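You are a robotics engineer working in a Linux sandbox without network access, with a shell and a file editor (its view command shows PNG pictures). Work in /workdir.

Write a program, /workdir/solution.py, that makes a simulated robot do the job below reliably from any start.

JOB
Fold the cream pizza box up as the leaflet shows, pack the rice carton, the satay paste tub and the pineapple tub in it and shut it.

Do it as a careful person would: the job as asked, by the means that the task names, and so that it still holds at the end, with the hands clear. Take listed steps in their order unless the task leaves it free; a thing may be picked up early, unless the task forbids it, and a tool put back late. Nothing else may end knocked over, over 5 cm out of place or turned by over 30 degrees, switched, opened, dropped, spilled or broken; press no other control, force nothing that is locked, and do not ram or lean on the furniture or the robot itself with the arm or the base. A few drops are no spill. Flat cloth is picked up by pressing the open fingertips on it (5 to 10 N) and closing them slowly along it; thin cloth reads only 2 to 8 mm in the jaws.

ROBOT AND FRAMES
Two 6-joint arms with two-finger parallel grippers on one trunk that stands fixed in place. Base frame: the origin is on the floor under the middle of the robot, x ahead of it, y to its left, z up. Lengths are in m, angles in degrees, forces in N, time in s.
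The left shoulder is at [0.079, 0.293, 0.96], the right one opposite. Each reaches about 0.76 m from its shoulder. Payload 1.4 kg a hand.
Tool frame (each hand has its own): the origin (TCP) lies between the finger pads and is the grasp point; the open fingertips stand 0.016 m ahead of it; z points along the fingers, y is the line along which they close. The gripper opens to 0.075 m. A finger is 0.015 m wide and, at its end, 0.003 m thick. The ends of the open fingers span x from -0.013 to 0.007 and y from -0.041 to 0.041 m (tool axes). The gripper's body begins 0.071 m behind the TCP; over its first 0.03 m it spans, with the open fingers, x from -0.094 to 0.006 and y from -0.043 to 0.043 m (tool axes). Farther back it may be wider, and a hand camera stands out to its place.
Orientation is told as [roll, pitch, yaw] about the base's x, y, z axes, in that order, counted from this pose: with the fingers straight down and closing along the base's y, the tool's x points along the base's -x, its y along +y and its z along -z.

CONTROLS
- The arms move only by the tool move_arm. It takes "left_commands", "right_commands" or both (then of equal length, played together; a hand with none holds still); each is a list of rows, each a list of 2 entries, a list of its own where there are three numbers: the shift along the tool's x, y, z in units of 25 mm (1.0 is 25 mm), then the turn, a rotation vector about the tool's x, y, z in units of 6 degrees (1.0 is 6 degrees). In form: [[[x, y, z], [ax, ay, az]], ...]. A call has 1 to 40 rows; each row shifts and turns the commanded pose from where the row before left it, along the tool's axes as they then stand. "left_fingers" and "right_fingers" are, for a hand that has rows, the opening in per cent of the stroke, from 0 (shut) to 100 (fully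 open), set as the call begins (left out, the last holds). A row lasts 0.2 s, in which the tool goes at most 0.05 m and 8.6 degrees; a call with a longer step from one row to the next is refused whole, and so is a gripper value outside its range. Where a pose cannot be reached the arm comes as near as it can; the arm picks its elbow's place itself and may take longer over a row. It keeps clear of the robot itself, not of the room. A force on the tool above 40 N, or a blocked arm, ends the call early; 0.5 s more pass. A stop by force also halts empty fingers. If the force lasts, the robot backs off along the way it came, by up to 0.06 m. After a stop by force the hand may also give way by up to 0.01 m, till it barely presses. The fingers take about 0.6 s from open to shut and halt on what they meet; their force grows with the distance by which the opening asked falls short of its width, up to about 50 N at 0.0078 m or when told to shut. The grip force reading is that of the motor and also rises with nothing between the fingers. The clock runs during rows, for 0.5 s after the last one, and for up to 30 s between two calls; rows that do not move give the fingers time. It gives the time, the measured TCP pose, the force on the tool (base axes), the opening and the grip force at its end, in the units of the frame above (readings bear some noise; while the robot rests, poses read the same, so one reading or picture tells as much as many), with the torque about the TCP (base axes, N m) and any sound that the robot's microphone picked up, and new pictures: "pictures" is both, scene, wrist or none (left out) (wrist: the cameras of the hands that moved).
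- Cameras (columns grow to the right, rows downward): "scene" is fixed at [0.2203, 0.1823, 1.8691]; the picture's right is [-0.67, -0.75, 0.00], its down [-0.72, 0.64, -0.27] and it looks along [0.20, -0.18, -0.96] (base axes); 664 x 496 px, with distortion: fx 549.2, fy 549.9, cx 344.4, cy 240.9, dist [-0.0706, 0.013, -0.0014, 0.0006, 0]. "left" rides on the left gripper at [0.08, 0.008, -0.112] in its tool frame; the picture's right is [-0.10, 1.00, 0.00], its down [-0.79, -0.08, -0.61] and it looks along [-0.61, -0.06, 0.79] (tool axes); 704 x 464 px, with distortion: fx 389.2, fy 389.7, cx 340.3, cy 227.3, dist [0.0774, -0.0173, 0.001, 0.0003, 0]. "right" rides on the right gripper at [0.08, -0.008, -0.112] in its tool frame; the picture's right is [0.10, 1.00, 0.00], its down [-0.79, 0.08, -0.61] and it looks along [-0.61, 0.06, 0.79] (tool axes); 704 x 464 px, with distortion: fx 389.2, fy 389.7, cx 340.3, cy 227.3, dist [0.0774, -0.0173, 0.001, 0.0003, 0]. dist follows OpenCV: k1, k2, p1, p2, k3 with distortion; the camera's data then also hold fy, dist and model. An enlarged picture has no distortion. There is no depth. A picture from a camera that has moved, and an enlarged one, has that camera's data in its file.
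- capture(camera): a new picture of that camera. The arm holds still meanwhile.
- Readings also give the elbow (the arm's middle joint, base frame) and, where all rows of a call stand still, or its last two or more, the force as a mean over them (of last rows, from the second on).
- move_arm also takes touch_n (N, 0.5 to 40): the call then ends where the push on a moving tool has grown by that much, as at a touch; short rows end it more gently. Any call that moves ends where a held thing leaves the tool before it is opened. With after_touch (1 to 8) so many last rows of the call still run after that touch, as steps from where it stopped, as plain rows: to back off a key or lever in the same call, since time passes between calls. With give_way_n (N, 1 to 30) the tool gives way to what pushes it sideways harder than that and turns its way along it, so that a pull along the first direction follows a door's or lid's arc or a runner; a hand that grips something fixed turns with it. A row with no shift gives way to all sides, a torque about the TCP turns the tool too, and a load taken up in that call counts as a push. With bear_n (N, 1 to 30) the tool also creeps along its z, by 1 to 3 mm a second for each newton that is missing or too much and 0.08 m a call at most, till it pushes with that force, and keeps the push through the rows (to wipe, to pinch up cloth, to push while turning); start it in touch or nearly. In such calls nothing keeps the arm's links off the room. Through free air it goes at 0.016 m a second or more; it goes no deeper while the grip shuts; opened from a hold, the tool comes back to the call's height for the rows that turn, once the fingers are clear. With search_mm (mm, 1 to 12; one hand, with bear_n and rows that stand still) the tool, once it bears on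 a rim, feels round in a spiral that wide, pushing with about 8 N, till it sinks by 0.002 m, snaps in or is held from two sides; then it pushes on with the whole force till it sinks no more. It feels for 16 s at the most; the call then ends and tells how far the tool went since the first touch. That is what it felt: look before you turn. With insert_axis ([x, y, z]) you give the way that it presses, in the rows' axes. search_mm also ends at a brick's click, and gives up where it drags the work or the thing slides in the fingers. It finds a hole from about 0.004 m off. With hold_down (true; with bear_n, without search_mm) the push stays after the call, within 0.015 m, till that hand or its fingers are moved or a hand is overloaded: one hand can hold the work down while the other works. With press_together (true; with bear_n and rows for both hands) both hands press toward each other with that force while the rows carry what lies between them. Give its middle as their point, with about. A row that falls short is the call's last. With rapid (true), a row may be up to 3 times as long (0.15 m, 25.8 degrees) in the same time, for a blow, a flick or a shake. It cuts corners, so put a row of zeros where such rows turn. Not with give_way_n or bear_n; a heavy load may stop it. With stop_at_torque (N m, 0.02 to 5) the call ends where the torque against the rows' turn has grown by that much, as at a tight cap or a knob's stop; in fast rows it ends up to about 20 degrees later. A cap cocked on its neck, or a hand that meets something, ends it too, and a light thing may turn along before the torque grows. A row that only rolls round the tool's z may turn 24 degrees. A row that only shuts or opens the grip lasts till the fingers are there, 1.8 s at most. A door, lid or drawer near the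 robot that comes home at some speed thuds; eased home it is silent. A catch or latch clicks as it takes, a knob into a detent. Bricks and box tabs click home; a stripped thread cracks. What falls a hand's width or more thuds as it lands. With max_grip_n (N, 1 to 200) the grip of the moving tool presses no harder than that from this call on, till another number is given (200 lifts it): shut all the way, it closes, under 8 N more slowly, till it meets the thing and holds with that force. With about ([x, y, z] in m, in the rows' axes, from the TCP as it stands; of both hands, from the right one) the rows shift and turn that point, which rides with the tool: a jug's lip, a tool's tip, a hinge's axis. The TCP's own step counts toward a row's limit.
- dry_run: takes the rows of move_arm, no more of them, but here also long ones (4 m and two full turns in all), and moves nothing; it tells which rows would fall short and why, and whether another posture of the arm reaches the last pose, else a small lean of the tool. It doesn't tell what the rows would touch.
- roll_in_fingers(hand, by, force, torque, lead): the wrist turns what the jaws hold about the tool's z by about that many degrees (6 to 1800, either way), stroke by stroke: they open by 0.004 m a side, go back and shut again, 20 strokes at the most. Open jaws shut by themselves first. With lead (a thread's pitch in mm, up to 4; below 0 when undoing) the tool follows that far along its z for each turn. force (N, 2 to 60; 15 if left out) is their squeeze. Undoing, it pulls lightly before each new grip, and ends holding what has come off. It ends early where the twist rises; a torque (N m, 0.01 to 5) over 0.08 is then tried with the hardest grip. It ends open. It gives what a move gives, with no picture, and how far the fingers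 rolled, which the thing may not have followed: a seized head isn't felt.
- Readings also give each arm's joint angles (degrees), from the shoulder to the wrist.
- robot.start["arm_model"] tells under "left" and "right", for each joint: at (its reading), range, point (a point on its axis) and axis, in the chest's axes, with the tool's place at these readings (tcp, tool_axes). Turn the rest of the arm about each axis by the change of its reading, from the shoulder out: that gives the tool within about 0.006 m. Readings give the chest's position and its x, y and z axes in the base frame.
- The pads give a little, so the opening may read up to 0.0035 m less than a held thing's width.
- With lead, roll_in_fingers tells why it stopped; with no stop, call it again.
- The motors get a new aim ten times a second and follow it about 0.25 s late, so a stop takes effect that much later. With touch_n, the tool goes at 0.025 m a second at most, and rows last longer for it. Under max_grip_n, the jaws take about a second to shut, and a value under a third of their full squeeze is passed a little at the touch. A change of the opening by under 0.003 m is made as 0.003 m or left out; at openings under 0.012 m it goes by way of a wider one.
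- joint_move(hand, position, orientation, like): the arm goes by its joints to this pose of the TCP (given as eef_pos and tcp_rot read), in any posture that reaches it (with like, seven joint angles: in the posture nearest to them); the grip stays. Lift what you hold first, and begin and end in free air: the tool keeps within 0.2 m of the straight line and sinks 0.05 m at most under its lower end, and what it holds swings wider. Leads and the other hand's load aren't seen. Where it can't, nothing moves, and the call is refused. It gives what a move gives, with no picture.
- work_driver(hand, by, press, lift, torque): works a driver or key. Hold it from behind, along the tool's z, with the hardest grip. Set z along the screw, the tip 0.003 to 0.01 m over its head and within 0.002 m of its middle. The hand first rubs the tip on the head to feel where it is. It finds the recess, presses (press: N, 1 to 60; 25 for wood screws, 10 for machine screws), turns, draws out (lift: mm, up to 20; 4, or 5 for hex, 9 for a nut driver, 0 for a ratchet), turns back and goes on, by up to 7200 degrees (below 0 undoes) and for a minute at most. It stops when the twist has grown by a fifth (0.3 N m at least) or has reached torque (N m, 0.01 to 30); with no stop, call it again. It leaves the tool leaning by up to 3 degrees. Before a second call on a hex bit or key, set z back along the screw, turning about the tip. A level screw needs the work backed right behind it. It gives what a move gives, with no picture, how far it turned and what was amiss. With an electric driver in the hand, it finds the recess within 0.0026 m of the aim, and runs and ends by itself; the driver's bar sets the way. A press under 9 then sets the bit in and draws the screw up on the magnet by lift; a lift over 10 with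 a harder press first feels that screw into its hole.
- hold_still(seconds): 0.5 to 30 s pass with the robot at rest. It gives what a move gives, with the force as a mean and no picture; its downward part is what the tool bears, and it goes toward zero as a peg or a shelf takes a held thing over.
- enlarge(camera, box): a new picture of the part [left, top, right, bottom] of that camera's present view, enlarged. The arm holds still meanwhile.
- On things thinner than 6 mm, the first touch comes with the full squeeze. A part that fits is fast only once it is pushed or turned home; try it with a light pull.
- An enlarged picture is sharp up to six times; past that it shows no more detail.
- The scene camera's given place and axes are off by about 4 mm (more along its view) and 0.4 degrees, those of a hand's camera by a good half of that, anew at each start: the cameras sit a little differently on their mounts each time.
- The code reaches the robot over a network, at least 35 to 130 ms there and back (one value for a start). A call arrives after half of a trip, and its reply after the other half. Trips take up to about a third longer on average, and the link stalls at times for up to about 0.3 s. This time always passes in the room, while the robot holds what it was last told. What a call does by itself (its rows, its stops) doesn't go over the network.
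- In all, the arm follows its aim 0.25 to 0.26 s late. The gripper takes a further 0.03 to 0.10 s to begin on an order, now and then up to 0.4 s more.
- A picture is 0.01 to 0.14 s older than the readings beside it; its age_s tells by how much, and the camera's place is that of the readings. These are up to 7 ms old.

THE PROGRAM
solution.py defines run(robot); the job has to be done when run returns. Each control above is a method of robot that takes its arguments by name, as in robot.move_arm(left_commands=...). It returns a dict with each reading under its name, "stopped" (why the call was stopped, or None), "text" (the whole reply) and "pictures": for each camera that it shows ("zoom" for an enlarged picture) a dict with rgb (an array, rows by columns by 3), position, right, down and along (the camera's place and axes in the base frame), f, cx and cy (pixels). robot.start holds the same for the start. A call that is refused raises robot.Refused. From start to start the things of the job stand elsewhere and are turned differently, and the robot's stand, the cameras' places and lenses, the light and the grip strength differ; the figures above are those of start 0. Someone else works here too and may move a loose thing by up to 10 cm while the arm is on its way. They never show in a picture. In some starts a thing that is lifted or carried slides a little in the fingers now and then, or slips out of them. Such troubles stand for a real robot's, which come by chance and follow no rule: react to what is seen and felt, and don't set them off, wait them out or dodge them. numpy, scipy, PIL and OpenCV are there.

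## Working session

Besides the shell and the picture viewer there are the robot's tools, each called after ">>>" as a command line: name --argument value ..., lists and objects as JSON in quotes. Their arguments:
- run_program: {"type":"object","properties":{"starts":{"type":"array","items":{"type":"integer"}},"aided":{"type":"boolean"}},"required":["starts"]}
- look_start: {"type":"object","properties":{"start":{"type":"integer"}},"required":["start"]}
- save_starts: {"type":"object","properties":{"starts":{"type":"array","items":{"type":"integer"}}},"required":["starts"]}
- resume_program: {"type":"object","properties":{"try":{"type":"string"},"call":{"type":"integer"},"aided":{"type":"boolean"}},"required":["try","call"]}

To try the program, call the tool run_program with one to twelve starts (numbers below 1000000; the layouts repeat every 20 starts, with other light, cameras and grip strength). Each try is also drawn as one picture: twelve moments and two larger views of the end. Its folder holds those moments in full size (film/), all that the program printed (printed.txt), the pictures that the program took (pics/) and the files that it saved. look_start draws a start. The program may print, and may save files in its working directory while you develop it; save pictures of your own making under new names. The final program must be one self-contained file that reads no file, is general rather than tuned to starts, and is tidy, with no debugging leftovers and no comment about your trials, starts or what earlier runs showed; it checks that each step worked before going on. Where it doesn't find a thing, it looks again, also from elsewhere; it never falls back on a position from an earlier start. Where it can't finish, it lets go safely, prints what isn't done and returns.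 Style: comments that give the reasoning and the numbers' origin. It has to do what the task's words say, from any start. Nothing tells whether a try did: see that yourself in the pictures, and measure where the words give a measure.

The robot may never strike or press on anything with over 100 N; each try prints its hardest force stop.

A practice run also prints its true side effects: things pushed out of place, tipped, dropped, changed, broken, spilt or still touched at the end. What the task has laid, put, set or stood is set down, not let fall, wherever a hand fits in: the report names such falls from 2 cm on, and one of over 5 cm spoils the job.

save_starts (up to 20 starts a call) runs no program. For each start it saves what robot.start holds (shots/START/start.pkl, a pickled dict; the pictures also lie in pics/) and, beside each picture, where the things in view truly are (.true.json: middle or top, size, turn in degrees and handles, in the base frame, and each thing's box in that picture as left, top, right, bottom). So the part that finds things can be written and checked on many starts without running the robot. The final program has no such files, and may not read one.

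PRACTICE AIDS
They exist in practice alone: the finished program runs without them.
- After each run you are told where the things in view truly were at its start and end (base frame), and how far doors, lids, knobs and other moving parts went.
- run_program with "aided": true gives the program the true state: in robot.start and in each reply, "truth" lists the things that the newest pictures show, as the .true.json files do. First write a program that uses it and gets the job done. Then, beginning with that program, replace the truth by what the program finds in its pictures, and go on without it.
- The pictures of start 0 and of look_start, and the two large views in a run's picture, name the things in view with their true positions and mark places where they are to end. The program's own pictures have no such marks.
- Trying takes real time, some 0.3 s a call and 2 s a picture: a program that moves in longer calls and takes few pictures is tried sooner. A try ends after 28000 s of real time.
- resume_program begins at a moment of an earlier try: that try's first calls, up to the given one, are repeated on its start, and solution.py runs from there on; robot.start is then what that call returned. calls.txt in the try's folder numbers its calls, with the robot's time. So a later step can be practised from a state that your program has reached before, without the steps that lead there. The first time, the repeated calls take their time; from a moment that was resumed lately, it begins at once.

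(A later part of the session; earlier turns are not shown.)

```bash
cd /workdir; cat src/l_lid.py
```

```text
# ------------------------------------------------------------------------------------------------ folding the lid
# The right hand holds the finished tray by its double front wall, and turns it to where the left can work.

GRIPS = ((25, 0), (30, -45), (15, 0), (38, -45), (15, -45))     # lean, and place along the wall (mm)
WING_YAWS, WING_TILT = (55, 65, 45, 75, 85), 15.0       # the left wrist has the range for a wing only like this
LID_YAWS = (0, 9, -9, 18)
LID_UP = {'back': 30.0, 'lid': 11.0}
LID_FOLDED = {'back': 21.0, 'lid': 11.0, 'wing-': 88.0, 'wing+': 88.0, 'flap': 69.0}


def holding(bench, frames, grip):
    """The right hand's way while it holds the front wall of the tray in these frames."""
    lean, x = grip
    R = A([axes(frame.ex * sind(lean) - frame.ez * cosd(lean), -frame.ex) for frame in frames])
    return Ways(bench.right, bench.room, R[None], TIP, A([frame.at(x, -83, 20) for frame in frames]), -7 * UP, 0.0,
                0.02, 0.05 * UP, (-1, 0.05 * UP))


def beside_grip(bench, box, grip, ways):
    return pair([(ways, holding(bench, [box.frame], grip))])


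def carry_frames(bench, box, goal, grip):
    """The frames on a clear way to the goal: straight, or by a corner at which only the turn is left or done."""
    here, there = box.frame.place, goal.place
    for corner in (here, [*there[:2], *here[2:]], [*here[:2], *there[2:]], [there[0], *here[1:]],
                   [there[0], here[1], *there[2:]]):
        corner = Frame(*corner)
        frames = between(box.frame, corner, 0.015)[:-1] + between(corner, goal, 0.015)
        if sweeps_clear(bench, box, corner) and sweeps_clear(bench, box.put(corner), goal) and \
                len(holding(bench, frames, grip).cost):
            return frames
    raise NoWay('the tray cannot be taken there')


def station(bench, box, grip, plan, yaws, tilt=0.0):
    """Where to take the tray for a step."""
    def reached(_, there):
        found = plan(bench, there, grip)
        carry_frames(bench, box, there.frame, grip)
        return found

    candidates = (c for c in places(bench, box, yaws, tilt, 0.1) if len(holding(bench, c[:1], grip).cost))
    return best_place(bench, box, reached, candidates, 60, 5)


def take_tray(bench):
    """Grips the front wall, in a way with which the steps still to come can be done."""
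    box, arm = bench.box, bench.right
    ahead = box.bent(LID_UP) if box['back'] + box['lid'] < 25 else box
    for grip in GRIPS:
        try:
            way = cheapest(holding(bench, [box.frame], grip))
            if min(box['wing-'], box['wing+']) < WING_GOOD:
                station(bench, ahead, grip, plan_wings, WING_YAWS, WING_TILT)
            break
        except NoWay:
            continue
    else:
        bring(bench, next(places(bench, box, FLAT_YAWS))[0])
        raise Setback('the front wall was out of reach')
    aim = way.aims[0]
    bench.go(arm, way.hover, 0.038)
    bench.confirm(arm)
    arm.move(aim.off(0.032 * UP))
    arm.settle()
    arm.move(aim.off(), step=0.01)
    if not 0.006 < arm.grip(0.0, max_grip_n=30) < 0.016:        # the double wall is 10 mm thick
        raise Setback('the front wall is not between the fingers')
    arm.move(aim, step=0.01)
    arm.busy, bench.grip, bench.held_at = True, grip, box.frame


def carry(bench, goal):
    frames = carry_frames(bench, bench.box.put(bench.held_at), goal, bench.grip)
    arm, aims = bench.right, cheapest(holding(bench, frames, bench.grip)).aims
    swept = cKDTree(np.vstack([bench.box.put(frame).raised() for frame in frames[::2]]))
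    left = bench.left.bodies()[0]
    if (swept.query(beads(left))[0] - BEAD_RADIUS).min() < ROOMY or \
            arms_gap(left, holding(bench, frames, bench.grip).bodies[0, 0]).min() < ROOMY:
        bench.rest(bench.left)
    arm.move(*[aim.off(0.001 * UP) for aim in aims])
    arm.settle()
    arm.move(aims[-1])
    bench.box, bench.held_at = bench.box.put(goal), goal
    bench.look()


def held_plan(bench, plan, yaws, tilt=0.0, whole=None):
    """The plan for a step on the held tray, which is first taken to where this step (or whole) can be done."""
    if bench.grip and norm(bench.box.frame.local(bench.held_at.at(0, -83, 0)) - [0, -83, 0]) > 20:
        let_go(bench)
    if not bench.grip:
        take_tray(bench)
    try:
        if bench.held_at.place[3] == tilt:
            return plan(bench, bench.box, bench.grip)
    except NoWay:
        pass
    carry(bench, station(bench, bench.box.put(bench.held_at), bench.grip, whole or plan, yaws, tilt))
    return plan(bench, bench.box, bench.grip)


def let_go(bench):
    arm = bench.right
    if bench.held_at.place[3]:
        carry(bench, Frame(*bench.held_at.place[:3]))
    way = cheapest(holding(bench, [bench.held_at], bench.grip))
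    arm.move(way.aims[0].off())
    arm.grip(0.03, max_grip_n=200)
    arm.move(way.exit, step=0.015)
    arm.busy, bench.grip = False, None


def lid_rise(box):
    """The angle by which the flap's edge stands up about the back wall's crease."""
    _, y, z = box.frame.local(box.at('flap', (0, 331, 1.5)))
    return np.degrees(np.arctan2(z - 1.5, y - 86.5))


def plan_lid(bench, box, grip):
    """A pad lifts the flap's edge: first off the table, and once it stays up a little, from below to past upright."""
    frame, start = box.frame, lid_rise(box)
    flat = start < 3
    if flat:
        angles, opening, tilt, follow, deep = A([0, 1.5, 3, 5, 8, 12, 17, 23, 30, 38]), 0.06, 4, 0.55, 0.0
    else:
        angles, opening, tilt, follow, deep = np.r_[start, start + 2, steps(start + 5, 106, 7)], 0.035, 16, -0.28, 0.012
    lifted = box.bent({'back': np.minimum(angles, 90), 'lid': np.maximum(angles - 90, 0), 'flap': 0.0})
    _, along, normal = np.moveaxis(lifted.placed('flap')[0], -1, 0)
    pads = Pads(-frame.ey, opening, (tilt,), (0, 15, 30))
    R, over = turn(frame.ex, follow * (angles - angles[0])) @ pads.R[:, None], col(np.clip((angles - 70) / 20, 0, 1))
    points = lifted.at('flap', (0, 331, 1)) + (R[..., 2] * (1 - over) - along * over) * deep
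    forces = normal * col(np.minimum(1.4, 0.12 * (angles - angles[0]))) - along * col(np.interp(angles, (30, 75), (3.5, 0)))
    sprung = len(angles) // 3 + 1
    ways = Ways(bench.left, bench.room, R, pads.tip, points, forces, 0.1 * pads.lean, opening,
                0.03 * UP + BESIDE * frame.ey, (sprung, 0.04 * UP + AWAY * frame.ey))
    return beside_grip(bench, box, grip, ways)[0], flat, sprung


def raise_lid(bench):
    way, flat, sprung = held_plan(bench, plan_lid, LID_YAWS)
    out = bench.box.frame.ey
    catch_edge(bench, way, out, flat)
    way.arm.move(*way.aims[1:], step=0.012)
    ease_back(way, sprung, out)
    bench.look({'back': (0, 7, 25)} if flat else {'back': (0, 30, 50), 'lid': (-3, 11, 25)})


def smoothest(margins, swings):
    """For each row of margins, the lid's swing to use: far from the joints' limits, and changing slowly from nil."""
    costs = np.maximum(20 - margins, 0) ** 2 + 1e4 * (margins < 5) + 0.5 * abs(swings)
    total, came_from, columns = costs[0] + 1e6 * (swings != 0), [], np.arange(len(swings))
    for row in costs[1:]:
        options = A([total, np.r_[total[1:], 1e9] + 3, np.r_[1e9, total[:-1]] + 3])
        came_from.append(columns + A([0, 1, -1])[options.argmin(0)])
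        total = row + options.min(0)
    path = [total.argmin()]
    for row in came_from[::-1]:
        path.append(row[path[-1]])
    return A(path[::-1])


def plan_wing(bench, box, grip, s):
    """The lid is too soft to push a wing against, so the wing is pinched from its upper end and twisted about its
    crease. The lid may be swung meanwhile where that spares the wrist."""
    angles, swings, lean = steps(min(box['wing' + MARK[s]], 100), 168, 8), np.arange(-24, 25, 6.), 30
    swung = box.bent({'back': box['back'] + 0.55 * swings, 'lid': box['lid'] + 0.45 * swings})
    across, along, normal = np.moveaxis(swung.placed('lid')[0], -1, 0)
    wing = s * across * cosd(angles)[:, None, None] + normal * sind(angles)[:, None, None]
    R = axes(-along * cosd(lean) - wing * sind(lean), -wing)
    points = swung.at('lid', (s * 77, 264.5, 1.5)) + 0.029 * wing
    q, margins = ik(bench.left.side, points - R @ TIP, R)
    margins = np.minimum(margins, 1000 * body_gap(Posture(bench.left.side, q).capsules(0.01)) + 5)
    for j, swing in enumerate(swings):
        if bench.room.box_gap(box.bent({name: swung[name][j] for name in ('back', 'lid')})) < 0.008:
            margins[:, j] = -20
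    path = np.arange(len(angles)), smoothest(margins, swings)
    R, sprung = R[path], int(np.searchsorted(angles, 89))
    ways = Ways(bench.left, bench.room, R[None], TIP, points[path], NO_FORCE, 0.1 * abs(swings[path[1]]).mean(), 0.034,
                -0.05 * R[0, :, 2], (sprung, -0.06 * R[sprung, :, 2]))
    return beside_grip(bench, box, grip, ways)[0], sprung


def plan_wings(bench, box, grip):
    return max((plan_wing(bench, box, grip, s) for s in (1, -1)), key=lambda found: found[0].cost)


def pinch_card(bench, way):
    arm, aim = way.arm, way.aims[0]
    bench.go(arm, way.hover, way.opening)
    arm.move(aim.back(0.03))
    arm.settle()
    arm.move(aim, step=0.01)
    arm.settle(1)
    if not 0.001 < arm.grip(0.0, max_grip_n=200) < 0.006:       # the card reads 2 mm
        raise Setback('the card is not between the fingers')


def fold_wing(bench, s):
    way, sprung = held_plan(bench, lambda *at: plan_wing(*at, s), WING_YAWS, WING_TILT, plan_wings)
    pinch_card(bench, way)
    way.arm.move(*way.aims[1:], step=0.012, rest=5)
    way.arm.move(*way.aims[sprung:][::-1])
    way.arm.grip(0.026, rest=2)
    way.arm.move(way.exit, step=0.015)
    bench.look(lid_doubt(bench.box), {'wing' + MARK[s]: (-5, 88, 125)})


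def lid_doubt(box, back=0.0):
    return {'back': (box['back'] - 16, box['back'] + back, box['back'] + 8),
            'lid': (box['lid'] - 6, box['lid'], box['lid'] + 6)}


def plan_flap(bench, box, grip):
    """The flap is pinched and turned over, with the lid laid back so that the wrist can follow it."""
    keys = A([[box['back'], box['lid'], box['flap']], [18, 6, max(50, box['flap'])], [14, 6, 132], [22, 10, 70]])
    states = np.vstack([keys[:1]] + [np.linspace(a, b, int(abs(b - a).max() / 8) + 2)[1:] for a, b in zip(keys, keys[1:])])
    driven = box.bent(dict(zip(('back', 'lid', 'flap'), states.T)))
    side, lean, x = grid((-1, 1), (-40, -25, -12, 0, 12, 25, 40), (-30, 0, 30))
    z = heading(lean - 90)
    R = driven.placed('flap')[0] @ axes(z, col(side) * np.cross(UP, z))[:, None]
    points = driven.at('flap', np.c_[x, 307 + 0 * x, 1.5 + 0 * x][:, None])
    ways = Ways(bench.left, bench.room, R, TIP, points, NO_FORCE, 0.06 * abs(lean) + 0.02 * abs(x), 0.034,
                -0.06 * R[:, 0, :, 2], (-1, -0.06 * R[:, -1, :, 2]))
    return beside_grip(bench, box, grip, ways)[:1]


def fold_flap(bench):
    way, = held_plan(bench, plan_flap, LID_YAWS, whole=plan_rest)
    pinch_card(bench, way)
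    for first in range(1, len(way.aims), 3):
        way.arm.move(*way.aims[first:first + 3], step=0.012)
        way.arm.settle(1, 0.003)
    way.arm.grip(0.026, rest=2)
    way.arm.move(way.exit, step=0.015)
    bench.look(lid_doubt(bench.box, 21 - bench.box['back']), {'flap': (-10, 69, 110)})


def plan_rest(bench, box, grip):
    """The flap's plan, for a place where the box can also be packed and shut."""
    way, = plan_flap(bench, box, grip)
    way.cost += plan_end(bench, box, grip)[0].cost
    return way,


WING_GOOD = 80      # degrees from which a wing slides inside the side wall
```

View /workdir/start0/pics/000_scene.png

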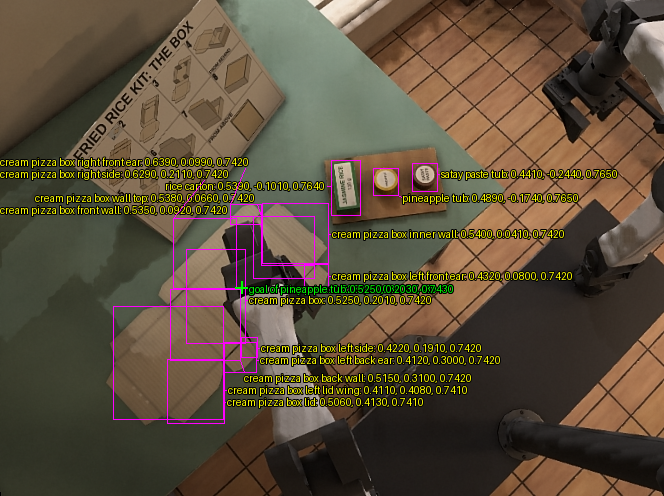

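```bash
cd /workdir; ls runs | tail -14; dev/lg 065 | cut -c1-200 | tail -32
```

```text
060_start5
061_start5
062_start14
062_start5
063_start13
064_start13
065_start0
065_start5
066_start0
067_start0
068_start0
069_start0
070_start0
071_start0
[205 349] raise_side -1  -> 414,159,-8 s-86 fe--10 be--10
[271 425] fold_ear front ear+  -> 414,159,-8 s+75 fe+87
[304 467] fold_ear front ear-  -> 414,159,-8 s-82 fe-88
[337 510] fold_ear back ear+  -> 414,159,-8 be+92
[370 553] fold_ear back ear-  -> 414,159,-8 be-89
[402 597] lift_front  -> 413,159,-8
[425 640] lift_front  -> 413,159,-8
[448 679] lift_front  -> 412,159,-7
[469 719] lift_front  -> 412,159,-7
[492 764] Traceback (most recent call last):    File "solution.py", line 2523, in run
    File "solution.py", line 2366, in fold_tray
    File "solution.py", line 2345, in bend_to
    File "solution.py", line 2341, in insist
    raise GiveUp(what)
    <run_path>.GiveUp: folding the front

[492 764] END real 799 cpu 54 mem 348 true [0.412 0.159 -7.129 0.] s-82 fe-88 be-89 s+75 fe+87 be+92
===== 065_start5

[15 27] ~ get_bearings/calibrate/calibrate/tour/visit/go/play None ["left short: row 31 (row 31: the arm would meet the robot's body; short by 0.01 m and 6.0 degrees)"]
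[16 27] ~~~~~~~~~~~~~~~^^^^^^^    File "solution.py", line 2351, in get_bearings
    File "solution.py", line 2472, in calibrate
    File "solution.py", line 1337, in calibrate
    File "solution.py", line 1314, in tour
    File "solution.py", line 1288, in visit
    File "solution.py", line 1204, in go
    File "solution.py", line 583, in get_in_step
    File "solution.py", line 2426, in call

[16 27] END real 22 cpu 4 mem 170 true [0.455 0.017 31. 0.]
```

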